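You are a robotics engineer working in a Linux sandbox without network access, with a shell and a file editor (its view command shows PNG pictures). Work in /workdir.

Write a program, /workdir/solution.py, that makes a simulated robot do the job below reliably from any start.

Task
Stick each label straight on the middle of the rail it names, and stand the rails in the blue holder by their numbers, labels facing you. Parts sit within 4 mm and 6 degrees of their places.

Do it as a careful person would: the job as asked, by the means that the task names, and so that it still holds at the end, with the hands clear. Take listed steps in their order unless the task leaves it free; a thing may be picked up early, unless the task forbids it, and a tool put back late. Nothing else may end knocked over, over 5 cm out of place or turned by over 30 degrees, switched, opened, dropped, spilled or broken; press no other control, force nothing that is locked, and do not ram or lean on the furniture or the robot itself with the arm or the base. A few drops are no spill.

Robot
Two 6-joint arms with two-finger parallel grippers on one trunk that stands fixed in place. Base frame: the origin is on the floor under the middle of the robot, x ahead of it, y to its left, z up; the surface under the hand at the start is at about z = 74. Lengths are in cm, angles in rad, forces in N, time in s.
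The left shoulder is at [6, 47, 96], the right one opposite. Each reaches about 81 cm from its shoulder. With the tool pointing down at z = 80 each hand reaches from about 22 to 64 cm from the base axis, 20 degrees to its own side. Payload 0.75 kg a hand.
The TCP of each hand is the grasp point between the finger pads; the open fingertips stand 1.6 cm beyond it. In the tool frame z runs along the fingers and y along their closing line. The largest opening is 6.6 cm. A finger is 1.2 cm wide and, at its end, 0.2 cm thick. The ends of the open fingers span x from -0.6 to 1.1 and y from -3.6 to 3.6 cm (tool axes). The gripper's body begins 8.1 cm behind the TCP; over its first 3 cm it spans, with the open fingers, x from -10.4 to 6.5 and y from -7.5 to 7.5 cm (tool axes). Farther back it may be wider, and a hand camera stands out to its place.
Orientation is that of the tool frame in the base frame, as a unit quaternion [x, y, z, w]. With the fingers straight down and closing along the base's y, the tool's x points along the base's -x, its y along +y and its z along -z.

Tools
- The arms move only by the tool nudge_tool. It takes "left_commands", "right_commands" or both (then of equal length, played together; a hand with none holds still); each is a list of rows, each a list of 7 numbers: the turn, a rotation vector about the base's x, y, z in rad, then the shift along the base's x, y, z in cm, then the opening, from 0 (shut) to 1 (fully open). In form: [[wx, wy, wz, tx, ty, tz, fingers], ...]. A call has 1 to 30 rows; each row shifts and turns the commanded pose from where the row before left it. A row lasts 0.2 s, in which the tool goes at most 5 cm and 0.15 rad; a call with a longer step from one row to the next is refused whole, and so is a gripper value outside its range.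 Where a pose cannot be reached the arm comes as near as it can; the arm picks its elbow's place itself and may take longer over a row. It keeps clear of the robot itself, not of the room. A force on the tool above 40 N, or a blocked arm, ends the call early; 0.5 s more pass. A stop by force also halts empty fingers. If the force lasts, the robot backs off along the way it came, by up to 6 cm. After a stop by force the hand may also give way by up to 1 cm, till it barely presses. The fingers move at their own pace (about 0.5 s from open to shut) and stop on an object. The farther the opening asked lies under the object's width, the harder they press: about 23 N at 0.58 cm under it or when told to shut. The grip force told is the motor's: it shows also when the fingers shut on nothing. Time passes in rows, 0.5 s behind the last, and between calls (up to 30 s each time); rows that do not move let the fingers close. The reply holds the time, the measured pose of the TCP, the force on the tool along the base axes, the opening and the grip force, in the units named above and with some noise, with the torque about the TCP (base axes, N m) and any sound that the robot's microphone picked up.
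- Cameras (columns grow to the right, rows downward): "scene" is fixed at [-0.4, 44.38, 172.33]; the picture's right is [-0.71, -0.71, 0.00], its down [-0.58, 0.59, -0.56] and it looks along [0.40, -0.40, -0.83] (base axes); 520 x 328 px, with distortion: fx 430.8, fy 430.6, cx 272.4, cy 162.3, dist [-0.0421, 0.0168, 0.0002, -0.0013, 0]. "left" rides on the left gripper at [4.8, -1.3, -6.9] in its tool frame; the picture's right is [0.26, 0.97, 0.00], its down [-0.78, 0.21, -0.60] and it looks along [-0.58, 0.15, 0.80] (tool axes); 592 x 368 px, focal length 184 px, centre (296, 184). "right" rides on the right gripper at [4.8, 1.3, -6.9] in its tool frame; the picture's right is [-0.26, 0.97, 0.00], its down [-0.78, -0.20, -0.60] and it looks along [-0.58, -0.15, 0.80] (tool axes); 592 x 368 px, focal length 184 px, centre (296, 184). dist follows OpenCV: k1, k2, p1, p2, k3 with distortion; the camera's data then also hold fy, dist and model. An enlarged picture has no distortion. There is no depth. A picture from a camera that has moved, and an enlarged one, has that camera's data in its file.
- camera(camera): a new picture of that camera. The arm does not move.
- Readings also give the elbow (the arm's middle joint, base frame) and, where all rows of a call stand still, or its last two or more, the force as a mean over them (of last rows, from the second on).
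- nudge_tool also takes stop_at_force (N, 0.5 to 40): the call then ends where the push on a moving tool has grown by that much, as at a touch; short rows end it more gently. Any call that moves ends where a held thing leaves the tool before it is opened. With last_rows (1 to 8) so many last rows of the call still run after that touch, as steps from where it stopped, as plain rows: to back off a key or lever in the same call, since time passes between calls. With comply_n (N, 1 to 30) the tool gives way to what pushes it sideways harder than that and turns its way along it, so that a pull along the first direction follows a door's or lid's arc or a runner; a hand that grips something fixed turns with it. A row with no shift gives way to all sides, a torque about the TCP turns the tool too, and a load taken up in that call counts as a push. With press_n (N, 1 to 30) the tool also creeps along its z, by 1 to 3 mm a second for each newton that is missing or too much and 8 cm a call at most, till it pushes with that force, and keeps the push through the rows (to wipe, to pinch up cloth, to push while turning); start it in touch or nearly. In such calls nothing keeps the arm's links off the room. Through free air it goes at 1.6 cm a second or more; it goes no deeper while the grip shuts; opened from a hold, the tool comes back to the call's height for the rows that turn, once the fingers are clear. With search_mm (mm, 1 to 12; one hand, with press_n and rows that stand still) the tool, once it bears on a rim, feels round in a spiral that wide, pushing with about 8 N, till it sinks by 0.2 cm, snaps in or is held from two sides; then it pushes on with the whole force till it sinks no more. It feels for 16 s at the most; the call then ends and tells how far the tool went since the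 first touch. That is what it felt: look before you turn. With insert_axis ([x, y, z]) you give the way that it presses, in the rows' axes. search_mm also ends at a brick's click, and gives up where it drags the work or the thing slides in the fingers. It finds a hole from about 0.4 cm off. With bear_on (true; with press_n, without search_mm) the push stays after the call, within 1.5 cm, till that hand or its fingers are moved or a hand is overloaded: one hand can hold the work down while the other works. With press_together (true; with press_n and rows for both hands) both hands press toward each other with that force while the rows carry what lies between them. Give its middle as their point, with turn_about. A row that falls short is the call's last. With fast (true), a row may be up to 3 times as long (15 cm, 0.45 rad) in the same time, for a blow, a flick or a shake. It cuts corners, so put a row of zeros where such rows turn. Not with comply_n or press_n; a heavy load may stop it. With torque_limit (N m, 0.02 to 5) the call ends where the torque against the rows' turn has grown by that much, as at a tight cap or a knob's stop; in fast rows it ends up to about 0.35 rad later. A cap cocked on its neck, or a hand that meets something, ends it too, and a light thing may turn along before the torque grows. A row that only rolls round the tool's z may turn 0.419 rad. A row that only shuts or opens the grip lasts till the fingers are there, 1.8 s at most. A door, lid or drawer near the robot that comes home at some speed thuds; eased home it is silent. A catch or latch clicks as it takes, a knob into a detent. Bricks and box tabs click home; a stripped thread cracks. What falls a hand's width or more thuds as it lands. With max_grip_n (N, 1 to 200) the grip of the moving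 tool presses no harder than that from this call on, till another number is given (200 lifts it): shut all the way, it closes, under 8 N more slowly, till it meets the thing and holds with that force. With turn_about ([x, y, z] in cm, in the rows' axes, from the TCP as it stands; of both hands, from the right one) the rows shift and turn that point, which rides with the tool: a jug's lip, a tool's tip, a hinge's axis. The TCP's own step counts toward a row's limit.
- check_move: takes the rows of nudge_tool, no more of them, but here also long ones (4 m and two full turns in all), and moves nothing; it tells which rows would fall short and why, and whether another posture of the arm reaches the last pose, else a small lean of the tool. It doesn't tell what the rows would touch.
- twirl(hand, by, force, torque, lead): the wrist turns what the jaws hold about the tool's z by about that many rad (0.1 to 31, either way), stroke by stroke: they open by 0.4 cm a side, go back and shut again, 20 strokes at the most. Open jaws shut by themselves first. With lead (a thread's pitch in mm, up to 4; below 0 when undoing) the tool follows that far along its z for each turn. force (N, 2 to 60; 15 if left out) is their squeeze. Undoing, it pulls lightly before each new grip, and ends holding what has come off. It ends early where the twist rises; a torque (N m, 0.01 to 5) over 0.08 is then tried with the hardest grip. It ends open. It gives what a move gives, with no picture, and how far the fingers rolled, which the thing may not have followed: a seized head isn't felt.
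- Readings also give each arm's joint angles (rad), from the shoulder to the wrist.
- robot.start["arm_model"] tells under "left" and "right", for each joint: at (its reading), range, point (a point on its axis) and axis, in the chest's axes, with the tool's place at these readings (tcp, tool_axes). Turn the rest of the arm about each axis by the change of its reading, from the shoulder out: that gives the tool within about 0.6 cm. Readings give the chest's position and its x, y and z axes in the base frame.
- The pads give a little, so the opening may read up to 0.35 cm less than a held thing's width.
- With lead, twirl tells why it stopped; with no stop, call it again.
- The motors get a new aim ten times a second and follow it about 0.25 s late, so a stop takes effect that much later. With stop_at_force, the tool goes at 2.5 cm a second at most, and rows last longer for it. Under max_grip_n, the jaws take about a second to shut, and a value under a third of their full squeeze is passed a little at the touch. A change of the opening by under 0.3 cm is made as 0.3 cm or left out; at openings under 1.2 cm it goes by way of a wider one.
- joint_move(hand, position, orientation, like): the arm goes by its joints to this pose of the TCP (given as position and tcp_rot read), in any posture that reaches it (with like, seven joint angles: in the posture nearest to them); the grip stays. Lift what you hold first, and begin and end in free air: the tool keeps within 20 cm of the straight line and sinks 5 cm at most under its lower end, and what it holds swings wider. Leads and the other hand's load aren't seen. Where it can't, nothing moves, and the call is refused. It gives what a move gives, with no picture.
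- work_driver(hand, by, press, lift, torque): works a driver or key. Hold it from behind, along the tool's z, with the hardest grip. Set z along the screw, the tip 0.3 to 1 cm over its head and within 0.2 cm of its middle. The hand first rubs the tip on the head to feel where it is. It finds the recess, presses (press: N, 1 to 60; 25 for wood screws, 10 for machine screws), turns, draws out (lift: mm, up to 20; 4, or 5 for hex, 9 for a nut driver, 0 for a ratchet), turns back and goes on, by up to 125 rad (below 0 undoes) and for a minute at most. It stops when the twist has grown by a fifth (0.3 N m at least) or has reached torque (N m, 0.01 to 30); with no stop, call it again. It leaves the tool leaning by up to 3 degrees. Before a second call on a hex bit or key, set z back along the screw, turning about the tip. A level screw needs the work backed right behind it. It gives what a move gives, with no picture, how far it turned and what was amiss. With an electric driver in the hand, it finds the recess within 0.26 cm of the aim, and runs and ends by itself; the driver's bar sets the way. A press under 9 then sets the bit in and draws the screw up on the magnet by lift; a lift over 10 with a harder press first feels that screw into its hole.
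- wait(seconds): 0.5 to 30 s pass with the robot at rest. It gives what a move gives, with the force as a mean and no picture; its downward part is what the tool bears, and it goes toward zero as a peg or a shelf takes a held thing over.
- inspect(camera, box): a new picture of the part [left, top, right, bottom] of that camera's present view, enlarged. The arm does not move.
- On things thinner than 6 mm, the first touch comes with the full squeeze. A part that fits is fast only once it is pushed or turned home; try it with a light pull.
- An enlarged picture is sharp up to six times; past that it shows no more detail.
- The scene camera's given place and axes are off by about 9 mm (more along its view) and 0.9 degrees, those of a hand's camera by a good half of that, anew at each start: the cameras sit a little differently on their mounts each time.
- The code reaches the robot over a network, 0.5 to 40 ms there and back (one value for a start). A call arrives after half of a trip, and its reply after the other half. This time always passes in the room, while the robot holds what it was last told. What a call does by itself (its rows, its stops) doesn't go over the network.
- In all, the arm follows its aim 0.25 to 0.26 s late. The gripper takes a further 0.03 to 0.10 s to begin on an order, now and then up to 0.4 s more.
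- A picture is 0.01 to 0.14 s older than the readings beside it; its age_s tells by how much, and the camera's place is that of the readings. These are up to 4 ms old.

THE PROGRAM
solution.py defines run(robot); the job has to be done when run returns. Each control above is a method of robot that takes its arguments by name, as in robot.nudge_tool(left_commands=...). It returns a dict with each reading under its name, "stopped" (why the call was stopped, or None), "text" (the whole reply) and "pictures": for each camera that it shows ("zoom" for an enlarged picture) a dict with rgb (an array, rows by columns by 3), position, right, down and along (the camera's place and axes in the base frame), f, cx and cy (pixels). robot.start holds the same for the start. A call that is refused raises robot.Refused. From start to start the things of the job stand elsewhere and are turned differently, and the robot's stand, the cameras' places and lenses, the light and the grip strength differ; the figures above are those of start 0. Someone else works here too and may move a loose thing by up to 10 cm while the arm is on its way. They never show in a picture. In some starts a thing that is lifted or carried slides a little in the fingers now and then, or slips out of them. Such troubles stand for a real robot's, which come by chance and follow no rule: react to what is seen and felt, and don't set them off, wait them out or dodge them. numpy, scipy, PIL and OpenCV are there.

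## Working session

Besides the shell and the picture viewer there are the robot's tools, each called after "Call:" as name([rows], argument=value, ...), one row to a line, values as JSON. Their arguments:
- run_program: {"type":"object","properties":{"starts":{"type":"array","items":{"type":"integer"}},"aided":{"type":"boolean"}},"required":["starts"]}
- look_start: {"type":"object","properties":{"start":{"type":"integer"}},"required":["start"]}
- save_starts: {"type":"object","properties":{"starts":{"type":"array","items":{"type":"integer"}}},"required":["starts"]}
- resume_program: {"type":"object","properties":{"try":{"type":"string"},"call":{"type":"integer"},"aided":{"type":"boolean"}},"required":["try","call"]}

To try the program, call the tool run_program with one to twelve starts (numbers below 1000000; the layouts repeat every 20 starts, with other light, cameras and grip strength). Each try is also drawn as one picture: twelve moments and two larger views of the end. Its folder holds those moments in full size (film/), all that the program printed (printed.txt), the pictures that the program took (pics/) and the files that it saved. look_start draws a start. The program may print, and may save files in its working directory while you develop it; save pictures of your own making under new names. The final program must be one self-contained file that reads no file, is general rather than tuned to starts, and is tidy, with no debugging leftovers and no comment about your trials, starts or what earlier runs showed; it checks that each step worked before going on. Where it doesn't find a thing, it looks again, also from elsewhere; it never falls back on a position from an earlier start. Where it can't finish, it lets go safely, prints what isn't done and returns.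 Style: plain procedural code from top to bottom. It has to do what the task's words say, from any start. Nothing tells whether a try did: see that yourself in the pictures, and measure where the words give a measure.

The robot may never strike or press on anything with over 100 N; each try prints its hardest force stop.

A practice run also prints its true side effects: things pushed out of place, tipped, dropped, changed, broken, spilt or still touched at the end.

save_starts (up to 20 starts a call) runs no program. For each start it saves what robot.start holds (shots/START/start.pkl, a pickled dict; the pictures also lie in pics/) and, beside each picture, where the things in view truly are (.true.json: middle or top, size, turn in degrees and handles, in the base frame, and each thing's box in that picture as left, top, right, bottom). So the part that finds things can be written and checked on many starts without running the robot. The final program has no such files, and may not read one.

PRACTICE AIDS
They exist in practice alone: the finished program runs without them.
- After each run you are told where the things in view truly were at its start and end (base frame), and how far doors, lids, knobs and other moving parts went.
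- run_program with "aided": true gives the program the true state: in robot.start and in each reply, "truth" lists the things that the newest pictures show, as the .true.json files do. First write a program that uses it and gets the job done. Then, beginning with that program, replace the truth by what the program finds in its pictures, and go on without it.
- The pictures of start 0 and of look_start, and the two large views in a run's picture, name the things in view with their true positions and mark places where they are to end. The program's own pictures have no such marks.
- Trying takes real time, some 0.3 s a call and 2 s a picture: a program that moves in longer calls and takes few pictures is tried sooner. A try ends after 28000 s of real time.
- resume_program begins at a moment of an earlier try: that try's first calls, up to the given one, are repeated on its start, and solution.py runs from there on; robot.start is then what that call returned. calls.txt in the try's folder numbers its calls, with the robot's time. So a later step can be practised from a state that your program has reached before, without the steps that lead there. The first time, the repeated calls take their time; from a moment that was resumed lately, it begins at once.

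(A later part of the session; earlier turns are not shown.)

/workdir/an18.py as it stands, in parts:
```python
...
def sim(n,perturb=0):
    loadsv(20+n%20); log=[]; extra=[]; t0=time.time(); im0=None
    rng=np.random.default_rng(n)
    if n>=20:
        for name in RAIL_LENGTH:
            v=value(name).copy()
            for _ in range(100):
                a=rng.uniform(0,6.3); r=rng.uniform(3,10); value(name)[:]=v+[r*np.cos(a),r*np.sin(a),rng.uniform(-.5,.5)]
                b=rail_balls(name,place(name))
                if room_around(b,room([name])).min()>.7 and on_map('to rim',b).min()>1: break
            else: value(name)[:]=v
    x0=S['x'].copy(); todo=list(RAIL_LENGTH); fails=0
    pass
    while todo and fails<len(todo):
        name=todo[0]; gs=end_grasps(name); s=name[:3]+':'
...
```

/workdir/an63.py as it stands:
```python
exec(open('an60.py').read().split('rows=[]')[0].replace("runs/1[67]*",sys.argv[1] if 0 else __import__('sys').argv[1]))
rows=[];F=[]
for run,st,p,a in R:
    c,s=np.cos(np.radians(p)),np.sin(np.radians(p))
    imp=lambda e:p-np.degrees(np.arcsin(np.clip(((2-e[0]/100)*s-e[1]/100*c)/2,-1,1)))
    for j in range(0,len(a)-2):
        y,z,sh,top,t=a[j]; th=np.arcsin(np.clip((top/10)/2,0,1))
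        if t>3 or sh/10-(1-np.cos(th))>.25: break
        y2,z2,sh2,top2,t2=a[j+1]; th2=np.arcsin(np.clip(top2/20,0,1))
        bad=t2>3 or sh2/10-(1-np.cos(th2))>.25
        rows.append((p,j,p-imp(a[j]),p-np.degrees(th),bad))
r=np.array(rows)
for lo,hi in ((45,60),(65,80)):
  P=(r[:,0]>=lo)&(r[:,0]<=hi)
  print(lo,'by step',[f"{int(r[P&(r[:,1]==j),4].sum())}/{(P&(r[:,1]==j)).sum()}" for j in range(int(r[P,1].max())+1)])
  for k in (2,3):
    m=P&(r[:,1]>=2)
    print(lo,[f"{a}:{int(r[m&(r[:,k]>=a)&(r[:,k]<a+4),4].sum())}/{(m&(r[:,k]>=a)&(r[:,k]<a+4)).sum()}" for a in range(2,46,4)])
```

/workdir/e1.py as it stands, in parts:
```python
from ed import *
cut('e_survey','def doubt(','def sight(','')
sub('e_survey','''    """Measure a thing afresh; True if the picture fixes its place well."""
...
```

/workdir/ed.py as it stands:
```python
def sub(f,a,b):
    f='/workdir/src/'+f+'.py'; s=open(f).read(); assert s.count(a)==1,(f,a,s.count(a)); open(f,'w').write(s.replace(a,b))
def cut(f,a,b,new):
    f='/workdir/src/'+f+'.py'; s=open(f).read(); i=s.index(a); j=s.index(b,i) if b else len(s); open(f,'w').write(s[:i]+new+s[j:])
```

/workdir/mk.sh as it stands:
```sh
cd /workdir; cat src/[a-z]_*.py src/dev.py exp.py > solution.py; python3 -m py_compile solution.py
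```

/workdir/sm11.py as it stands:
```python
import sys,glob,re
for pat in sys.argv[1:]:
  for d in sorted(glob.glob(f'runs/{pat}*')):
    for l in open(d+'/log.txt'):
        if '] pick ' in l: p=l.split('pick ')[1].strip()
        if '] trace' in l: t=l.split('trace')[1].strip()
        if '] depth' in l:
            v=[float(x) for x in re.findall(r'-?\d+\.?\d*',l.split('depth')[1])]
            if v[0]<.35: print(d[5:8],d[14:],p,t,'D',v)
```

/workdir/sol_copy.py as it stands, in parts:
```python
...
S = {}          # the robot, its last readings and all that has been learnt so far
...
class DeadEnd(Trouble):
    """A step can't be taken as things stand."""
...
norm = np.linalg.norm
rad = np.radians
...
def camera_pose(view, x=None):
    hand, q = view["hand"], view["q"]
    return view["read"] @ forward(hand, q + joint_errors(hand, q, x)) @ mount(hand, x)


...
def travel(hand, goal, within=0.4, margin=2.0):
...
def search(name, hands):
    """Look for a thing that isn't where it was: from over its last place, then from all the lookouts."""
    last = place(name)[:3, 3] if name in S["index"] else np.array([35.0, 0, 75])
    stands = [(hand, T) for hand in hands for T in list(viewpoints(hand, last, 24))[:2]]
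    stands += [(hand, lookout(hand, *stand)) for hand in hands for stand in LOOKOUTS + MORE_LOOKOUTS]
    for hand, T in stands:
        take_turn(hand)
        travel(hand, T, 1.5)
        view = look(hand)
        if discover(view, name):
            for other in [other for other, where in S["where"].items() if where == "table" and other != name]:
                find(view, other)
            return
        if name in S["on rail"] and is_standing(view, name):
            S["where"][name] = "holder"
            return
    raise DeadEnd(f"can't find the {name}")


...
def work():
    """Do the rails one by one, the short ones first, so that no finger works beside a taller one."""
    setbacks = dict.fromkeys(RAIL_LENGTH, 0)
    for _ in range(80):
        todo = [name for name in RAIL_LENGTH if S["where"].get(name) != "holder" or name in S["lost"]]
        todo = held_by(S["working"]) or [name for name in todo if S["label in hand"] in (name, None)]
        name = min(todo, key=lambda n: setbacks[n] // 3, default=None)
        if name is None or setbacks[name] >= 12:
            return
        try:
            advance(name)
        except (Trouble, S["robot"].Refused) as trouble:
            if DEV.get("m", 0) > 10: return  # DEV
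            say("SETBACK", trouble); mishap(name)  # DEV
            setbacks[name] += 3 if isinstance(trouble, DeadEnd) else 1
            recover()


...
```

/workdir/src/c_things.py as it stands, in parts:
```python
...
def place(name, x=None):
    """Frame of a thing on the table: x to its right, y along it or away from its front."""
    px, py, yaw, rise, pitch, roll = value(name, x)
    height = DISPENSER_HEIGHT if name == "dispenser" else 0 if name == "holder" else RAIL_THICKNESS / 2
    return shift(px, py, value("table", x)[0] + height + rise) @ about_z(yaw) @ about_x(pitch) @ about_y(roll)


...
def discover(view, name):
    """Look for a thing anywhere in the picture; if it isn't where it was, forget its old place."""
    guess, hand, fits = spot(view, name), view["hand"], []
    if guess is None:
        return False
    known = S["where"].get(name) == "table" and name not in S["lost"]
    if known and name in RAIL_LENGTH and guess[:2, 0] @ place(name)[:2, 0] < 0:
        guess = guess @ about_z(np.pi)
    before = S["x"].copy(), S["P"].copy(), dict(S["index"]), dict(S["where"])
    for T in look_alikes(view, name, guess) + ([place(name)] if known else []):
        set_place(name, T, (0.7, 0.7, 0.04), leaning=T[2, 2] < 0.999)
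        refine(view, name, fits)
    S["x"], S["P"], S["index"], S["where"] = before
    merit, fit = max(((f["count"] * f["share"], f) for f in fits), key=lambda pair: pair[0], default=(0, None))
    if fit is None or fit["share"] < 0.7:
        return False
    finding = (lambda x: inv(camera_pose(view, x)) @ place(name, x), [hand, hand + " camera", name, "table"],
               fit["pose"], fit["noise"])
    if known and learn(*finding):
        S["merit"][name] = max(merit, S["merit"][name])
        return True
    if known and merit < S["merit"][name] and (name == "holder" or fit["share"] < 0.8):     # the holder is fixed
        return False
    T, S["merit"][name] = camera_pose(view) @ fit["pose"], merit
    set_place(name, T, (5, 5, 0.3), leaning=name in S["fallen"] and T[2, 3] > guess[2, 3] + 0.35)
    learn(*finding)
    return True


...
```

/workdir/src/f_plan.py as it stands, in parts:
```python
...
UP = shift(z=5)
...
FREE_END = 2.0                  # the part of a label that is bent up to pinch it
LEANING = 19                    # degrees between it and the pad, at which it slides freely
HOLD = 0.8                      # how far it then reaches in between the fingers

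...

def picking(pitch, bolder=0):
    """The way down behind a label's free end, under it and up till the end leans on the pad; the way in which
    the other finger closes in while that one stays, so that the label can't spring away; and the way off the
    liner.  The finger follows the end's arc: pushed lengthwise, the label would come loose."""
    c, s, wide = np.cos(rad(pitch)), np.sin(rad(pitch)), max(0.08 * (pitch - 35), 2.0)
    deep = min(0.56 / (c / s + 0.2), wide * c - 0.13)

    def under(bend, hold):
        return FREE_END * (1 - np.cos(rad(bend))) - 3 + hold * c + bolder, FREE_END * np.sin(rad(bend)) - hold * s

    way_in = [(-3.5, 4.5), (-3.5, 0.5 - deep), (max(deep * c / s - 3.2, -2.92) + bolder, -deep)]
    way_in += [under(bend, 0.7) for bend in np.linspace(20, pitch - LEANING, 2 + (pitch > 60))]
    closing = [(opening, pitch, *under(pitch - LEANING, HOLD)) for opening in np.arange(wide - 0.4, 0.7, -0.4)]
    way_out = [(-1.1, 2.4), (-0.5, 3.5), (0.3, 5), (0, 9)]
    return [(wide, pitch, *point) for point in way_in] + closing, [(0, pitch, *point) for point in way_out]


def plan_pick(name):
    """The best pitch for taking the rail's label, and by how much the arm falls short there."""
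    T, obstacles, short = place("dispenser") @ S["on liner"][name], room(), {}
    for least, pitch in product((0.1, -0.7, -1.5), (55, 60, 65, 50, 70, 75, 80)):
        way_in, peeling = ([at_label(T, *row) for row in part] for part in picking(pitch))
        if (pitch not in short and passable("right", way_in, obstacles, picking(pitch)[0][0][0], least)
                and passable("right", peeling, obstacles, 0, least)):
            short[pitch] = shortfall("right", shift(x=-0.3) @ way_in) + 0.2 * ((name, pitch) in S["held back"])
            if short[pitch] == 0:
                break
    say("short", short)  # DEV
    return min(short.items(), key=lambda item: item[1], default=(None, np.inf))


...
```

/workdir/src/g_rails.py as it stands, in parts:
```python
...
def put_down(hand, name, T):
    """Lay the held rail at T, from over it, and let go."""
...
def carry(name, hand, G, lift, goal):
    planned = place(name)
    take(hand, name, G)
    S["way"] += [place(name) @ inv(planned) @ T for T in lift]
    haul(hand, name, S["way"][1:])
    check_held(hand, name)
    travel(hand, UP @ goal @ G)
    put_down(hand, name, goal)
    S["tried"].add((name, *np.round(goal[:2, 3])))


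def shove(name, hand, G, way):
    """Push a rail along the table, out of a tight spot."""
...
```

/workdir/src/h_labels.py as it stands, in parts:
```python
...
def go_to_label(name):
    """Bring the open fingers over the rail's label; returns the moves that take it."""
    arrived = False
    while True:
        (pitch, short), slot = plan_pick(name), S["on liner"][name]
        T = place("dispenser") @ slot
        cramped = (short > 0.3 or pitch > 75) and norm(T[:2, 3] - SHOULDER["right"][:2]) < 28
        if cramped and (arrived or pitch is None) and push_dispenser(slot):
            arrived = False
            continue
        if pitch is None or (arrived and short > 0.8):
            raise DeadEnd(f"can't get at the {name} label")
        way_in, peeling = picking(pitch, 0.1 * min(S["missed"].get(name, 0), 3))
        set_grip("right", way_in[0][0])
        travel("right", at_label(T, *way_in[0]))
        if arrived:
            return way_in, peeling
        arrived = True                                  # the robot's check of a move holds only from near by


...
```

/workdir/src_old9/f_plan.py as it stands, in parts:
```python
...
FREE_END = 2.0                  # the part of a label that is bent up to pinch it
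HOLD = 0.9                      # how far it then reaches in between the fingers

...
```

```bash
cd /workdir && cat > e2.py <<'E'
from ed import *
sub('c_things','''    if known and merit < S["merit"][name] and (name == "holder" or fit["share"] < 0.8):     # the holder is fixed
        return False
    T, S["merit"][name] = camera_pose(view) @ fit["pose"], merit
''','''    T = camera_pose(view) @ fit["pose"]
    if known and merit < S["merit"][name] and (             # the holder is fixed, and nothing wanders far
            name == "holder" or fit["share"] < 0.8 or norm(T[:2, 3] - place(name)[:2, 3]) > 14):
        return False
    S["merit"][name] = merit
''')
sub('e_survey','''    raise DeadEnd(f"can't find the {name}")''','''    S["merit"][name] = 0
    raise DeadEnd(f"can't find the {name}")''')
cut('f_plan','def picking(','def plan_pick(','''def picking(pitch, bolder=0, loose=False):
    """The way down behind a label's free end, under it and up till the end leans on the pad; the way in which
    the other finger closes in while that one stays, so that the label can't spring away; and the way off the
    liner.  The finger follows the end's arc: pushed lengthwise, the label would come loose."""
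    c, s, wide = np.cos(rad(pitch)), np.sin(rad(pitch)), max(0.08 * (pitch - 35), 2.0)
    deep = min(0.56 / (c / s + 0.2), wide * c - 0.13)
    most, hold = (min(pitch - 25, 42), 0.95) if loose else (min(pitch - 20, 48), 0.7)

    def under(bend, hold):
        return FREE_END * (1 - np.cos(rad(bend))) - 3 + hold * c + bolder, FREE_END * np.sin(rad(bend)) - hold * s

    way_in = [(-3.5, 4.5), (-3.5, 0.5 - deep), (max(deep * c / s - 3.2, -2.92) + bolder, -deep)]
    way_in += [under(bend, hold) for bend in np.linspace(20, most - 2, 2 + (most > 40))]
    closing = [(opening, pitch, *under(most - 6 / 2 ** k, HOLD))            # the arm is slow to turn back
               for k, opening in enumerate(np.arange(wide - 0.4, 0.7, -0.4))]
    way_out = [(-1.1, 2.4), (-0.5, 3.5), (0.3, 5), (0, 9)]
    return [(wide, pitch, *point) for point in way_in] + closing, [(0, pitch, *point) for point in way_out]


''')
sub('f_plan','''LEANING = 19                    # degrees between it and the pad, at which it slides freely
HOLD = 0.8 ''','HOLD = 0.9 ')
sub('h_labels','picking(pitch, 0.1 * min(S["missed"].get(name, 0), 3))','picking(pitch, 0.1 * min(S["missed"].get(name, 0), 3), name in S["missed"])')
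E
python3 e2.py; grep -B3 -A3 "alone" runs/188_start310/log.txt | grep -v "\] tip\|\] match" | cut -c1-200;  grep "carry\|held back" -A0 runs/188_start310/log.txt | cut -c1-100 | tr '\n' ';'; echo; grep -B3 -A2 "held back" runs/188_start319/log.txt runs/188_start307/log.txt | cut -c1-160
```

```text
[842s #121] SETBACK alone
[858s #121] dab [ 27.63 -31.78  77.92] [3.7, 5.1, 1.8] gap 6.61 1.1  
[858s #121] rt -17,9|r0 4,h16,t0; -20,5|r-1 3,h12,t2; -23,2|r0 1,h9,t9; -23,2|r-1 2,h10,t11; -24,3|r-2 1,h11,t13; -24,4|r-5 2,h12,t15; -22,3|r-7 3,h12,t1; -25,1^-2,6|r-7 2,h9,t10; -27,2^1,4|r-7 1,h1,t
--
[1329s #195] SETBACK alone
[1346s #195] dab [ 28.49 -27.99  77.95] [-3.3, -5.5, 6.5] gap 6.61 0.0  
[1346s #195] rt -17,9|r0 4,h16,t0; -22,5|r0 1,h12,t6; -23,1|r0 1,h8,t0; -27,1|r0 1,h5,t5; -28,1|r0 1,h6,t5; -29,2|r0 -0,h1,t0; -32,2|r0 -0,h1,t0; -34,3|r0 -0,h1,t0; -36,4|r0 -0,h1,t0; -37,5^-5,6|r0 -0
[124s #23] carry grey right [ 28. -12.];--;[305s #48] carry grey right [ 28. -15.];--;[376s #63] carry oak left [28. -6.];--;[609s #91] carry oak right [ 26. -12.];--;[633s #94] STOP row 3 (right hand): the held thing left the tool; the commanded pose is no [28.5 -6.;--;[636s #94] carry walnut left [26. 21.] aside;--;[678s #99] carry white left [34.  9.];--;[716s #104] carry white right [ 28. -30.];--;[889s #124] carry white right [36. 15.];--;[926s #129] carry white left [44. 12.];--;[1010s #147] SETBACK the left arm is held back;--;[1064s #163] carry walnut left [36. 12.];--;[1099s #168] carry walnut right [ 28. -30.];--;[1133s #170] carry walnut left [38. 12.];--;[1172s #175] carry walnut right [ 28. -30.];--;[1376s #198] carry walnut right [34. 12.];--;[1530s #217] carry oak right [ 28. -15.];
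runs/188_start319/log.txt-[359s #58] shut [40.52 10.8  76.11] [-2.0, 3.1, 1.5] gap 5.45 21.0  
runs/188_start319/log.txt-[360s #59] slip [-0.01 -0.03  0.01  0.   -0.01 -0.01]
runs/188_start319/log.txt-[365s #60] slip [ 0.   -0.03  0.01  0.   -0.01 -0.01]
runs/188_start319/log.txt:[367s #60] SETBACK the left arm is held back
runs/188_start319/log.txt-[367s #60]   reading None [5.45, 6.59]
runs/188_start319/log.txt-[367s #60]   truth [[37.2, -18.2, 75.0], -151.0, 1]
--
runs/188_start319/log.txt-[389s #64] check oak [-0.01  0.05 -0.  ] True
runs/188_start319/log.txt-[396s #64] shut [40.4  10.77 75.98] [-2.2, 2.5, 2.1] gap 5.45 20.6  
runs/188_start319/log.txt-[397s #65] slip [-0.01  0.    0.14  0.   -0.   -0.  ]
runs/188_start319/log.txt:[402s #65] SETBACK the left arm is held back
runs/188_start319/log.txt-[402s #65]   reading None [5.45, 6.59]
runs/188_start319/log.txt-[402s #65]   truth [[37.9, -17.8, 78.4], -150.0, 1]
--
runs/188_start307/log.txt-[838s #128] standing [ 0.22 -0.19  0.24 -0.02  0.    0.01] 128 0.97
runs/188_start307/log.txt-[838s #128] carry walnut right [ 32. -21.]
runs/188_start307/log.txt-[861s #130] check walnut [ 0.03  0.   -0.  ] False
runs/188_start307/log.txt:[869s #130] SETBACK the right arm is held back
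runs/188_start307/log.txt-[869s #130]   reading None [0.0, 6.6]
runs/188_start307/log.txt-[869s #130]   truth [[42.7, -1.4, 74.9], -82.0, 0]
```

```bash
cd /workdir && cat > e2.py <<'E'
from ed import *
sub('g_rails','''    travel(hand, UP @ goal @ G)
    put_down(hand, name, goal)
    S["tried"].add((name, *np.round(goal[:2, 3])))
''','''    S["tried"].add((name, *np.round(goal[:2, 3])))
    travel(hand, UP @ goal @ G)
    put_down(hand, name, goal)
''')
sub('i_job','for _ in range(80):','for _ in range(100):')
sub('i_job','setbacks[n] // 3','setbacks[n] // 6')
sub('i_job','setbacks[name] >= 12','setbacks[name] >= 24')
sub('i_job','+= 3 if isinstance','+= 6 if isinstance')
E
python3 e2.py; sed -n 30,113p src/g_rails.py; sed -n 152,200p src/g_rails.py; bash mk.sh
```

```text
def check_grip(hand, name):
    if not grips(hand, name):
        raise Trouble(f"the {name} rail is not in the fingers")


def mask_held(view, name):
    cover(view, view["hidden"], apply(inv(mount(view["hand"])) @ in_hand(), corners(shape(name)[0][1])), 2)
    return view


def sight_held(hand, name, box=None):
    """Measure how the rail lies in the hand; returns the picture, or None if it doesn't show that."""
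    for part in (box, None):
        check_grip(hand, name)
        view = look(hand, part)
        for scale, share in ((1, 0.86), (4, 0.75), (1, 0.6)):
            add_unknown("slip", value("slip") * (0, 1, 1, 1, 0, 0),
                        (0.05, 0.25 * scale, 0.15 * scale, 0.04 * scale, 0.01, 0.01))
            if measure(view, in_sight(view, name, pose(name), model_of(name)),
                       lambda x: inv(mount(hand, x)) @ in_hand(x), ["slip", hand + " camera"], view["hidden"],
                       least=(40, share)):
                say("slip", value("slip").round(2))  # DEV
                return view
        say("held rail not measured")  # DEV
        set_grip(hand, 0)
    check_grip(hand, name)
    return None


def check_held(hand, name, box=None):
    view = sight_held(hand, name, box)
    if view is None:
        raise Trouble(f"can't see how the {name} rail lies in the hand")
    return view


def haul(hand, name, poses):
    """Take the held rail through poses."""
    if not slide(hand, *[T @ inv(in_hand()) for T in poses], step=2.0, within=None):
        raise Trouble(f"the {hand} arm was stopped with the {name} rail")


def take(hand, name, G):
    """Grip a lying rail across its width."""
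    planned = place(name)
    take_turn(hand)
    set_grip(hand, FULL_GAP)
    travel(hand, UP @ planned @ G)
    check_place(hand, name, planned)
    slide(hand, shift(z=2.4) @ place(name) @ G, within=0.15)
    check_place(hand, name, place(name))
    if not creep(hand, place(name) @ G):
        raise Trouble(f"the fingers met something at the {name} rail")
    set_grip(hand, 0)
    show("shut", hand)  # DEV
    check_grip(hand, name)
    S["where"][name], S["grasp"], S["way"] = hand, G, [place(name)]
    add_unknown("slip", np.zeros(6), np.zeros(6))


def put_down(hand, name, T):
    """Lay the held rail at T, from over it, and let go."""
    sight_held(hand, name)
    slide(hand, shift(z=1.2) @ T @ inv(in_hand()), within=0.25)
    slide(hand, shift(z=0.05) @ T @ inv(in_hand()), step=1.0, within=None)
    check_grip(hand, name)
    set_place(name, pose(name))
    set_grip(hand, FULL_GAP)
    S["fallen"].discard(name)
    slide(hand, UP @ tool_pose(hand), within=None)
    check_place(hand, name, place(name))


def put_back(hand, name):
    """Take a held rail back the way it came and let go of it."""
    check_grip(hand, name)
    nearest = 1 + np.argmin([norm(difference(pose(name), T) * (1, 1, 1, 15, 15, 15)) for T in S["way"][1:]])
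    travel(hand, S["way"][nearest] @ inv(in_hand()))
    haul(hand, name, S["way"][nearest:0:-1])
    put_down(hand, name, S["way"][0])



def insert(hand, name):
    """Line the rail up over its pocket and lower it; where it catches on the rim, lift it and try
    again a little aside."""
    for x, z in ((0, 0), (0, 0), (0, 1), (0, -1), (1, 0), (-1, 0), (1, 1), (-1, -1), (1, -1), (-1, 1)):
        aside, seen = shift(0.45 * x, 0, 0.4 * z), False
        for height in (1.2, 0.7):
            slide(hand, over_pocket(name, height) @ aside @ inv(in_hand()), step=1.0, within=0.12 * height)
            seen |= sight_over_holder(hand, name)
        if not seen:
            S["lost"].add("holder")
            raise Trouble(f"the holder is not under the {name} rail")
        for height in (0.45, 0.2, -0.05):
            slide(hand, over_pocket(name, height) @ aside @ inv(in_hand()), within=None)
        for depth in (0.9, 2.4, HOLDER_HEIGHT - POCKET_FLOOR):
            slide(hand, over_pocket(name, -depth) @ aside @ inv(in_hand()), step=1.0, within=None)
            sight_over_holder(hand, name)
            if over_pocket(name, 0)[2, 3] - pose(name)[2, 3] < 0.7 * depth - 0.15:
                break
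        else:
            return
    raise Trouble(f"the {name} rail won't go into its pocket")


def stand(name, hand, G, twist, trail):
    """Take a rail by its top end, raise it and lower it into its pocket."""
    take(hand, name, G)
    poses = raising(name, place(name), twist, trail)
    S["way"] = poses + way_to_holder(name, poses[-1])
    haul(hand, name, S["way"][1:CLEAR_OF_TABLE + 1])
    check_held(hand, name, FINGER_BOX)
    haul(hand, name, S["way"][CLEAR_OF_TABLE + 1:-1])
    slide(hand, S["way"][-2] @ inv(in_hand()), step=1.0, within=0.5)
    haul(hand, name, S["way"][-1:])
    doubt("holder")
    sight_over_holder(hand, name)
    insert(hand, name)
    set_grip(hand, 6.3)
    S["where"][name] = "holder"
    slide(hand, tool_pose(hand) @ shift(z=-4), within=None)
    if not is_standing(look(hand), name):
        S["lost"].add(name)
        raise Trouble(f"the {name} rail doesn't stand in its pocket")
```

Call:
run_program(starts=[303,308,309,312,313,314,315,317,318,324,330,340], aided=true)

```text
start 303: the program ran to its end; ended at 1129 s after 983 calls; force stops 0; side effects: none; picture: runs/189_start303/film.png
truly, at the start (base frame, cm): walnut rail middle [43.4, -1.5, 74.9], turned -97.0 degrees; walnut rail label middle [35.6, -46.2, 81.6], turned -67.0 degrees; white rail middle [51.2, 17.5, 74.9], turned -88.0 degrees; white rail label middle [31.0, -35.1, 81.6], turned -67.0 degrees; oak rail middle [38.2, 8.6, 74.9], turned -89.0 degrees; oak rail label middle [37.9, -51.8, 81.6], turned -67.0 degrees; grey rail middle [36.5, -17.1, 74.9], turned 59.0 degrees; grey rail label middle [33.3, -40.7, 81.6], turned -67.0 degrees; part label dispenser middle [38.3, -41.9, 77.7], turned -67.0 degrees; labelling leaflet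 middle [71.6, -32.8, 87.3], turned -82.0 degrees
truly, at the end (base frame, cm): walnut rail middle [52.0, -12.3, 86.8], turned -90.0 degrees; walnut rail label middle [51.1, -12.3, 86.9], turned -90.0 degrees; white rail middle [52.1, -19.3, 85.3], turned 90.0 degrees; white rail label middle [51.1, -19.4, 85.3], turned -90.0 degrees; oak rail middle [52.0, -26.5, 83.8], turned 90.0 degrees; oak rail label middle [51.1, -26.4, 83.7], turned -90.0 degrees; grey rail middle [52.0, -33.9, 82.3], turned -90.0 degrees; grey rail label middle [51.1, -33.9, 82.4], turned -90.0 degrees; part label dispenser middle [38.3, -41.9, 77.7], turned -67.0 degrees

start 308: the program ran to its end; ended at 1114 s after 972 calls; force stops 0; side effects: none; picture: runs/189_start308/film.png
truly, at the start (base frame, cm): walnut rail middle [42.6, 8.3, 74.9], turned -90.0 degrees; walnut rail label middle [37.1, -51.6, 81.6], turned -83.0 degrees; white rail middle [45.6, 32.9, 74.9], turned 18.0 degrees; white rail label middle [35.7, -39.7, 81.6], turned -83.0 degrees; oak rail middle [39.8, 15.9, 74.9], turned -88.0 degrees; oak rail label middle [37.8, -57.6, 81.6], turned -83.0 degrees; grey rail middle [29.9, -17.4, 74.9], turned 168.0 degrees; grey rail label middle [36.4, -45.6, 81.6], turned -83.0 degrees; labelling leaflet middle [73.3, -12.8, 87.3], turned -92.0 degrees
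truly, at the end (base frame, cm): walnut rail middle [47.1, -2.1, 86.8], turned -90.0 degrees; walnut rail label middle [46.2, -2.1, 87.0], turned -90.0 degrees; white rail middle [47.0, -9.5, 85.3], turned 90.0 degrees; white rail label middle [46.1, -9.6, 85.5], turned -90.0 degrees; oak rail middle [47.0, -16.7, 83.8], turned -90.0 degrees; oak rail label middle [46.1, -16.6, 84.0], turned -90.0 degrees; grey rail middle [47.0, -23.8, 82.3], turned 90.0 degrees; grey rail label middle [46.1, -23.8, 82.3], turned -90.0 degrees; part label dispenser middle [40.9, -48.1, 77.7], turned -83.0 degrees

start 309: the program ran to its end; ended at 1143 s after 993 calls; force stops 0; side effects: none; picture: runs/189_start309/film.png
truly, at the start (base frame, cm): walnut rail middle [35.6, -5.7, 74.9], turned -87.0 degrees; walnut rail label middle [26.9, -59.0, 81.6], turned -107.0 degrees; white rail middle [47.4, 16.5, 74.9], turned 110.0 degrees; white rail label middle [30.4, -47.5, 81.6], turned -107.0 degrees; oak rail middle [31.7, 4.2, 74.9], turned -79.0 degrees; oak rail label middle [25.1, -64.7, 81.6], turned -107.0 degrees; grey rail middle [27.6, -31.6, 74.9], turned -37.0 degrees; grey rail label middle [28.6, -53.3, 81.6], turned -107.0 degrees; part label dispenser middle [31.7, -57.3, 77.7], turned -107.0 degrees; labelling leaflet middle [69.0, -22.5, 87.3], turned -94.0 degrees
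truly, at the end (base frame, cm): walnut rail middle [42.0, -17.3, 86.8], turned -90.0 degrees; walnut rail label middle [41.1, -17.3, 86.8], turned -90.0 degrees; white rail middle [42.0, -24.5, 85.3], turned 90.0 degrees; white rail label middle [41.1, -24.5, 85.2], turned -90.0 degrees; oak rail middle [42.0, -31.7, 83.8], turned -90.0 degrees; oak rail label middle [41.0, -31.7, 83.8], turned -90.0 degrees; grey rail middle [42.0, -38.8, 82.3], turned -90.0 degrees; grey rail label middle [41.1, -38.8, 82.4], turned -90.0 degrees; part label dispenser middle [31.7, -57.3, 77.7], turned -107.0 degrees

start 312: the program ran to its end; ended at 1166 s after 986 calls; force stops 0; side effects: none; picture: runs/189_start312/film.png
truly, at the start (base frame, cm): walnut rail middle [32.8, 8.7, 74.9], turned -90.0 degrees; walnut rail label middle [45.3, -49.6, 81.6], turned -104.0 degrees; white rail middle [33.0, 30.7, 74.9], turned -104.0 degrees; white rail label middle [48.3, -38.0, 81.6], turned -104.0 degrees; oak rail middle [40.4, 16.7, 74.9], turned -93.0 degrees; oak rail label middle [43.8, -55.4, 81.6], turned -104.0 degrees; grey rail middle [26.6, -9.1, 74.9], turned 176.0 degrees; grey rail label middle [46.8, -43.8, 81.6], turned -104.0 degrees; labelling leaflet middle [70.6, -9.2, 87.3], turned -107.0 degrees
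truly, at the end (base frame, cm): walnut rail middle [47.0, -2.3, 86.8], turned -90.0 degrees; walnut rail label middle [46.1, -2.5, 86.8], turned -90.0 degrees; white rail middle [47.0, -9.5, 85.3], turned -90.0 degrees; white rail label middle [46.1, -9.3, 85.3], turned -90.0 degrees; oak rail middle [47.0, -16.7, 83.8], turned 90.0 degrees; oak rail label middle [46.0, -16.7, 83.9], turned -90.0 degrees; grey rail middle [47.0, -23.9, 82.3], turned 90.0 degrees; grey rail label middle [46.1, -24.0, 82.3], turned -90.0 degrees; part label dispenser middle [50.0, -47.7, 77.7], turned -104.0 degrees

start 313: the program ran to its end; ended at 1182 s after 988 calls; force stops 0; side effects: none; picture: runs/189_start313/film.png
truly, at the start (base frame, cm): walnut rail middle [45.9, 2.1, 74.9], turned -90.0 degrees; walnut rail label middle [49.5, -55.0, 81.6], turned -70.0 degrees; white rail middle [57.2, 26.5, 74.9], turned -118.0 degrees; white rail label middle [45.3, -43.7, 81.6], turned -70.0 degrees; oak rail middle [34.2, 14.2, 74.9], turned 77.0 degrees; oak rail label middle [51.5, -60.6, 81.6], turned -70.0 degrees; grey rail middle [39.1, -6.4, 74.9], turned -85.0 degrees; grey rail label middle [47.4, -49.4, 81.6], turned -70.0 degrees
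truly, at the end (base frame, cm): walnut rail middle [51.9, -7.2, 86.8], turned -90.0 degrees; walnut rail label middle [51.0, -7.2, 86.9], turned -90.0 degrees; white rail middle [52.0, -14.5, 85.3], turned 90.0 degrees; white rail label middle [51.1, -14.5, 85.5], turned -90.0 degrees; oak rail middle [52.0, -21.7, 83.8], turned 90.0 degrees; oak rail label middle [51.1, -21.8, 83.8], turned -90.0 degrees; grey rail middle [52.0, -28.9, 82.3], turned -90.0 degrees; grey rail label middle [51.0, -28.9, 82.3], turned -90.0 degrees; part label dispenser middle [52.1, -50.8, 77.7], turned -70.0 degrees

start 314: the program ran to its end; ended at 1116 s after 950 calls; force stops 0; side effects: none; picture: runs/189_start314/film.png
truly, at the start (base frame, cm): walnut rail middle [44.1, 8.3, 74.9], turned -80.0 degrees; walnut rail label middle [39.3, -44.9, 81.6], turned -71.0 degrees; white rail middle [42.2, 33.6, 74.9], turned -24.0 degrees; white rail label middle [35.5, -33.6, 81.6], turned -71.0 degrees; oak rail middle [43.0, 17.5, 74.9], turned -90.0 degrees; oak rail label middle [41.3, -50.6, 81.6], turned -71.0 degrees; grey rail middle [39.6, -8.6, 74.9], turned -134.0 degrees; grey rail label middle [37.4, -39.2, 81.6], turned -71.0 degrees; part label dispenser middle [42.3, -40.8, 77.7], turned -71.0 degrees
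truly, at the end (base frame, cm): walnut rail middle [52.0, -2.1, 86.8], turned -90.0 degrees; walnut rail label middle [51.1, -2.2, 86.9], turned -90.0 degrees; white rail middle [52.0, -9.5, 85.3], turned -90.0 degrees; white rail label middle [51.1, -9.6, 85.4], turned -90.0 degrees; oak rail middle [52.0, -16.7, 83.8], turned -90.0 degrees; oak rail label middle [51.1, -16.7, 83.8], turned -90.0 degrees; grey rail middle [52.0, -23.8, 82.3], turned 90.0 degrees; grey rail label middle [51.1, -23.8, 82.5], turned -90.0 degrees; part label dispenser middle [42.2, -40.8, 77.7], turned -71.0 degrees

start 315: the program ran to its end; ended at 1084 s after 923 calls; force stops 0; side effects: none; picture: runs/189_start315/film.png
truly, at the start (base frame, cm): walnut rail middle [38.2, 10.9, 74.9], turned -69.0 degrees; walnut rail label middle [53.5, -46.0, 81.6], turned -85.0 degrees; white rail middle [52.8, 35.5, 74.9], turned -64.0 degrees; white rail label middle [52.4, -34.1, 81.6], turned -85.0 degrees; oak rail middle [46.0, 22.6, 74.9], turned -88.0 degrees; oak rail label middle [54.0, -52.0, 81.6], turned -85.0 degrees; grey rail middle [36.0, -14.4, 74.9], turned 74.0 degrees; grey rail label middle [52.9, -40.1, 81.6], turned -85.0 degrees; labelling leaflet middle [73.0, 2.6, 87.3], turned -94.0 degrees
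truly, at the end (base frame, cm): walnut rail middle [52.0, 2.9, 86.8], turned -91.0 degrees; walnut rail label middle [51.0, 2.9, 86.9], turned -91.0 degrees; white rail middle [52.0, -4.4, 85.3], turned -90.0 degrees; white rail label middle [51.1, -4.5, 85.4], turned -90.0 degrees; oak rail middle [52.0, -11.7, 83.8], turned 90.0 degrees; oak rail label middle [51.1, -11.6, 83.7], turned -90.0 degrees; grey rail middle [52.0, -18.9, 82.3], turned -90.0 degrees; grey rail label middle [51.1, -18.8, 82.5], turned -90.0 degrees; part label dispenser middle [57.3, -42.7, 77.7], turned -85.0 degrees

start 317: the program ran to its end; ended at 1123 s after 928 calls; force stops 0; side effects: none; picture: runs/189_start317/film.png
truly, at the start (base frame, cm): walnut rail middle [44.0, -0.3, 74.9], turned -93.0 degrees; walnut rail label middle [43.4, -61.5, 81.6], turned -107.0 degrees; white rail middle [48.2, 25.1, 74.9], turned 67.0 degrees; white rail label middle [46.9, -50.1, 81.6], turned -107.0 degrees; oak rail middle [37.7, 7.9, 74.9], turned -87.0 degrees; oak rail label middle [41.6, -67.3, 81.6], turned -107.0 degrees; grey rail middle [34.4, -21.6, 74.9], turned 1.0 degrees; grey rail label middle [45.1, -55.8, 81.6], turned -107.0 degrees; labelling leaflet middle [68.9, -11.1, 87.3], turned -88.0 degrees
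truly, at the end (base frame, cm): walnut rail middle [47.1, -12.2, 86.8], turned -90.0 degrees; walnut rail label middle [46.2, -12.2, 86.9], turned -90.0 degrees; white rail middle [47.0, -19.5, 85.3], turned -90.0 degrees; white rail label middle [46.0, -19.6, 85.5], turned -90.0 degrees; oak rail middle [46.9, -26.6, 83.8], turned -90.0 degrees; oak rail label middle [46.0, -26.7, 84.0], turned -90.0 degrees; grey rail middle [47.0, -33.8, 82.3], turned 90.0 degrees; grey rail label middle [46.0, -33.8, 82.4], turned -90.0 degrees; part label dispenser middle [48.2, -59.9, 77.7], turned -107.0 degrees

start 318: the program ran to its end; ended at 1198 s after 1019 calls; force stops 0; side effects: none; picture: runs/189_start318/film.png
truly, at the start (base frame, cm): walnut rail middle [36.2, -4.8, 74.9], turned 113.0 degrees; walnut rail label middle [43.7, -56.1, 81.6], turned -97.0 degrees; white rail middle [47.0, 19.1, 74.9], turned -73.0 degrees; white rail label middle [45.2, -44.2, 81.6], turned -97.0 degrees; oak rail middle [37.7, 7.7, 74.9], turned -89.0 degrees; oak rail label middle [43.0, -62.0, 81.6], turned -97.0 degrees; grey rail middle [31.3, -24.4, 74.9], turned 103.0 degrees; grey rail label middle [44.5, -50.1, 81.6], turned -97.0 degrees; labelling leaflet middle [71.3, -15.7, 87.3], turned -99.0 degrees; part label dispenser middle [48.2, -53.6, 77.7], turned -97.0 degrees
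truly, at the end (base frame, cm): walnut rail middle [47.0, -12.3, 86.8], turned 90.0 degrees; walnut rail label middle [46.1, -12.4, 87.0], turned -90.0 degrees; white rail middle [46.9, -19.5, 85.3], turned 90.0 degrees; white rail label middle [46.0, -19.5, 85.4], turned -90.0 degrees; oak rail middle [46.9, -26.6, 83.8], turned -90.0 degrees; oak rail label middle [46.0, -26.6, 84.0], turned -90.0 degrees; grey rail middle [47.0, -33.9, 82.3], turned 90.0 degrees; grey rail label middle [46.1, -34.0, 82.4], turned -90.0 degrees; part label dispenser middle [48.2, -53.6, 77.7], turned -97.0 degrees

start 324: the program ran to its end; ended at 1341 s after 1271 calls; force stops 0; side effects: none; picture: runs/189_start324/film.png
truly, at the start (base frame, cm): walnut rail middle [30.3, 8.8, 74.9], turned -97.0 degrees; walnut rail label middle [30.9, -50.4, 81.6], turned -96.0 degrees; white rail middle [34.3, 30.3, 74.9], turned -111.0 degrees; white rail label middle [32.2, -38.5, 81.6], turned -96.0 degrees; oak rail middle [31.5, 18.7, 74.9], turned -83.0 degrees; oak rail label middle [30.2, -56.4, 81.6], turned -96.0 degrees; grey rail middle [25.9, -14.2, 74.9], turned -102.0 degrees; grey rail label middle [31.5, -44.4, 81.6], turned -96.0 degrees; ribbon box middle [75.0, 29.0, 76.5], turned -100.0 degrees
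truly, at the end (base frame, cm): walnut rail middle [42.0, -2.1, 86.8], turned -90.0 degrees; walnut rail label middle [41.1, -2.1, 86.7], turned -90.0 degrees; white rail middle [41.9, -9.4, 85.3], turned -90.0 degrees; white rail label middle [41.0, -9.3, 85.4], turned -90.0 degrees; oak rail middle [41.9, -16.6, 83.8], turned -90.0 degrees; oak rail label middle [41.0, -16.6, 83.9], turned -89.0 degrees; grey rail middle [42.0, -23.7, 82.3], turned -90.0 degrees; grey rail label middle [41.1, -23.8, 82.4], turned -90.0 degrees; part label dispenser middle [35.3, -47.9, 77.7], turned -96.0 degrees

start 330: the program ran to its end; ended at 1195 s after 956 calls; force stops 0; side effects: none; picture: runs/189_start330/film.png
truly, at the start (base frame, cm): walnut rail middle [33.3, 7.4, 74.9], turned -88.0 degrees; walnut rail label middle [29.7, -48.0, 81.6], turned -103.0 degrees; white rail middle [43.6, 34.0, 74.9], turned 35.0 degrees; white rail label middle [32.5, -36.3, 81.6], turned -103.0 degrees; oak rail middle [25.0, 15.9, 74.9], turned -90.0 degrees; oak rail label middle [28.4, -53.8, 81.6], turned -103.0 degrees; grey rail middle [27.4, -16.7, 74.9], turned 104.0 degrees; grey rail label middle [31.1, -42.2, 81.6], turned -103.0 degrees; labelling leaflet middle [63.3, -12.8, 87.3], turned -102.0 degrees; part label dispenser middle [34.5, -46.0, 77.7], turned -103.0 degrees
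truly, at the end (base frame, cm): walnut rail middle [42.0, -2.2, 86.8], turned -90.0 degrees; walnut rail label middle [41.1, -2.2, 86.9], turned -90.0 degrees; white rail middle [42.0, -9.4, 85.3], turned 90.0 degrees; white rail label middle [41.0, -9.3, 85.4], turned -90.0 degrees; oak rail middle [27.8, -12.3, 74.9], turned -1.0 degrees; oak rail label middle [30.3, -54.6, 81.5], turned -103.0 degrees; grey rail middle [42.0, -23.8, 82.3], turned 90.0 degrees; grey rail label middle [41.0, -23.6, 82.4], turned -90.0 degrees; part label dispenser middle [34.3, -46.0, 77.7], turned -103.0 degrees
Not done: the oak rail has no label.
Not done: the oak rail is not in the holder.

start 340: the program ran to its end; ended at 1202 s after 1062 calls; force stops 0; side effects: none; picture: runs/189_start340/film.png
truly, at the start (base frame, cm): walnut rail middle [40.4, 14.3, 74.9], turned -94.0 degrees; walnut rail label middle [30.7, -40.0, 81.6], turned -115.0 degrees; white rail middle [49.1, 38.4, 74.9], turned -83.0 degrees; white rail label middle [35.8, -29.1, 81.6], turned -115.0 degrees; oak rail middle [37.3, 25.0, 74.9], turned -81.0 degrees; oak rail label middle [28.2, -45.5, 81.6], turned -115.0 degrees; grey rail middle [33.8, -11.0, 74.9], turned -5.0 degrees; grey rail label middle [33.2, -34.6, 81.6], turned -115.0 degrees; labelling leaflet middle [67.5, -6.7, 87.3], turned -85.0 degrees; part label dispenser middle [35.8, -39.0, 77.7], turned -115.0 degrees; ribbon box middle [75.0, 34.0, 76.5], turned -100.0 degrees
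truly, at the end (base frame, cm): walnut rail middle [42.0, 2.7, 86.8], turned -90.0 degrees; walnut rail label middle [41.1, 3.0, 86.9], turned -90.0 degrees; white rail middle [42.0, -4.5, 85.3], turned -91.0 degrees; white rail label middle [41.1, -4.4, 85.3], turned -91.0 degrees; oak rail middle [41.9, -11.7, 83.8], turned -90.0 degrees; oak rail label middle [41.0, -11.6, 83.8], turned -90.0 degrees; grey rail middle [42.1, -18.8, 82.3], turned 90.0 degrees; grey rail label middle [41.1, -18.8, 82.3], turned -90.0 degrees; part label dispenser middle [35.7, -39.0, 77.7], turned -115.0 degrees
```

```bash
cd /workdir; cp -r src src_old11; python3 sm7.py 189_; python3 an63.py 'runs/189*' | grep step; python3 sm11.py 189_; grep -h "\] depth" runs/189*/log.txt | awk '{print $4}' | sort -n | tr '\n' ' '
```

```text
189_303 ND0 |#23gr70 a8 peel a7 r1 15>5 =-2,5,1 cR cR * cR |#69oa55 a4 r1 13>-11 =-14,-12,1 cR #88 <oak is not where it was> * cL #107 <white is not where it was> cL |#114wh75 a4 r-0 5>-2 =6,-2,0 cR * cR |#154wa55 a4 r-0 17>9 =2,10,-3 cR *
189_308 ND0 |#23gr75 a4 r1 20>3 =4,3,-0 cR * cL |#61oa55 a5 r-1 21>11 =-4,11,-0 cR * cL |#96wh75 a6 peel a6 r-0 24>16 =12,16,-0 cR * <left tool> #129 <right arm was stopped with white rail> * cL |#145wa50 a5 r-2 22>12 =-4,10,0 *
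189_309 ND0 cR |#28gr75 #31 <grey label stayed on dispenser> |#31gr70 a9 r2 18>5 =-1,5,-0 cR * cR |#66oa55 a7 r2oak [-0.1  0.2] False [-0.01  0.   -0.02] 0.1 =21,-0,-2 cR <left tool> #86 <right arm was stopped on its way> cR * cL cL |#112wh65 a5 r2 2>-12 =2,-11,1 cR * cL |#147wa70 a4 r1 12>-3 =0,-3,0 cR *
189_312 ND0 |#23gr60 loose a2 r-1 7>-1 =4,-1,2 cR * cL #54 <oak is not where it was> cL |#59oa70 a5 r0 17>7 =-2,7,0 cR * <left tool> #83 <right arm was stopped with oak rail> * cL |#99wh65 a6 r1 3>-5 =-17,-5,1 cR * <left tool> #122 <right arm was stopped with white rail> * cL <left tool> #135 <left arm was stopped with walnut rail> cL |#141wa70 a7 r-0 9>2 =20,3,0 *
189_313 ND0 cR |#28gr55 a6 r0 9>0 =4,0,0 cR * <left tool> #49 <right arm was stopped with grey rail> * cL |#65oa55 a2 peel a2 r0 11>-3 =8,-2,-1 cR <left tool> #90 <right arm was stopped with oak rail> cR * cL |#111wh55 a3 r-1 24>15 =-3,16,1 cR * cR |#146wa55 a7 r-0 11>12 =2,12,0 cR *
189_314 ND0 |#23gr70 a6 r0 31>21 =6,21,2 cR * cL |#61oa55 a6 r0 9>-4 =-2,-5,-1 cR * cL <left tool> #94 <left arm was stopped with white rail> cL cR |#106wh70 a6 r-2 9>11 =19,10,-1 cR * cL |#147wa55 a6 r-0 7>5 =13,5,-1 *
189_315 ND0 |#23gr65 a7 r1 30>20 =-15,21,0 cR * cL |#57oa60 a3 r1 3>-10 =-6,-10,-2 cR * cL |#92wh65 a4 peel a4 r1 16>6 =12,7,1 cR * cL |#131wa65 a6 r1 23>13 =4,12,0 *
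189_317 ND0 cR |#28gr70 a5 r1 14>5 =-1,5,1 cR * cR #62 <oak is not where it was> cL |#67oa65 a6 r-1 22>14 =7,15,-0 cR * cL |#103wh65 a6 r0 19>14 =7,15,2 cR * cR |#140wa65 a6 r1 33>9 =-4,9,0 cR *
189_318 ND0 cR #24 <grey is not where it was> cR |#29gr70 a6 r-1 20>6 =1,6,-1 cR * cR #61 <right arm is held back> cR |#67oa65 a6 r-0 28>18 =-8,18,-2 cR * cR cL |#114wh70 a6 r1 4>13 =-10,14,1 cR * cR |#152wa70 a6 r-1 25>24 =8,25,1 cR *
189_324 ND0 cR |#28gr75 a4 r-1 22>7 =12,7,-1 cR * cL |#62oa70 a6 r1 16>5 =2,6,-4 cR cR * cL cL |#108wh70 a6 r0 17>6 =-1,8,0 * #189 <white rail won't go into its pocket> * cL |#212wa75 a5 peel a6 peel a4 r2 -4>-15 =-1,-15,-1 cR *
189_330 ND2 cR |#28gr70 a3 r0 18>8 =-23,8,1 cR * cL |#64oa75 #67 <oak label stayed on dispenser> |#67oa70 #70 <oak label stayed on dispenser> #70 <oak label doesn't stand out from dispens> cL cL <left tool> #77 <left arm was stopped with walnut rail> cL |#82wh50 a1 r-1 9>4 =-9,4,-2 cL * cL |#117wa70 a5 r-1 3>4 =1,3,-0 cL * <left tool> #139 <left arm was stopped with walnut rail> cL * cL #161 <oak label doesn't stand out from dispens>
189_340 ND0 cR |#28gr50 a5 peel a5 r-0 8>-3 =5,-2,1 cR * cL cL |#76oa75 #79 <oak label stayed on dispenser> |#79oa75 a8 r-0 8>0 =-11,1,1 cR * cL cL |#124wh55 loose a2 r-1 -5>-5 =-12,-6,1 cR * cL |#158wa75 a6 r-0 6>4 =-21,3,1 cR *
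45 by step ['0/16', '2/16', '5/14', '0/9', '2/9']
65 by step ['2/34', '2/32', '0/30', '0/30', '2/30', '1/28', '0/27', '0/18', '0/6']
189 309 grey 75 5,-79|0,0,0 40,-5|1,9,0 61,41|2,11,0 73,79|3,14,0 50,36|2,11,0 101,68|10,0,0 97,62|10,0,0 101,70|10,0,0 96,70|10,0,0 106,72|10,0,0 137,80|10,0,0 D [-6.07, -0.64, -1.3]
189 330 oak 75 7,-84|0,0,0 33,-2|0,8,0 41,42|1,10,0 78,76|3,15,0 70,51|2,13,0 118,74|13,0,0 106,64|13,0,0 94,67|13,0,0 69,53|13,0,0 74,58|13,0,0 110,71|13,0,0 D [-5.87, -0.51, -1.52]
189 330 oak 70 -6,-104|0,0,0 17,-32|0,1,0 62,23|1,11,4 76,38|1,15,17 81,41|9,0,0 77,45|9,0,0 99,52|9,0,0 87,61|9,0,0 70,34|9,0,0 99,40|9,0,0 D [-5.81, -0.38, -2.55]
189 340 oak 75 -8,-80|0,-1,0 34,-4|3,0,0 55,48|3,0,0 70,76|3,0,0 94,45|3,0,0 87,56|3,0,0 90,61|3,0,0 86,73|3,0,0 78,53|3,0,0 86,57|3,0,0 126,74|3,0,0 D [-5.86, 0.5, -1.53]
189 340 white 55 32,-65|0,0,0 56,6|0,6,0 73,50|1,10,0 65,27|0,8,0 76,31|1,9,0 91,46|3,11,11 147,98|4,15,22 D [0.33, 0.25, 0.21]
-6.07 -5.87 -5.86 -5.81 0.33 0.4 0.44 0.44 0.56 0.57 0.59 0.71 0.74 0.75 0.76 0.77 0.8 0.8 0.8 0.81 0.82 0.84 0.85 0.86 0.87 0.87 0.88 0.88 0.89 0.89 0.9 0.9 0.91 0.91 0.94 0.94 0.99 1.02 1.04 1.04 1.05 1.09 1.1 1.13 1.14 1.22 1.27 1.3 1.32 1.39 1.47 
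```

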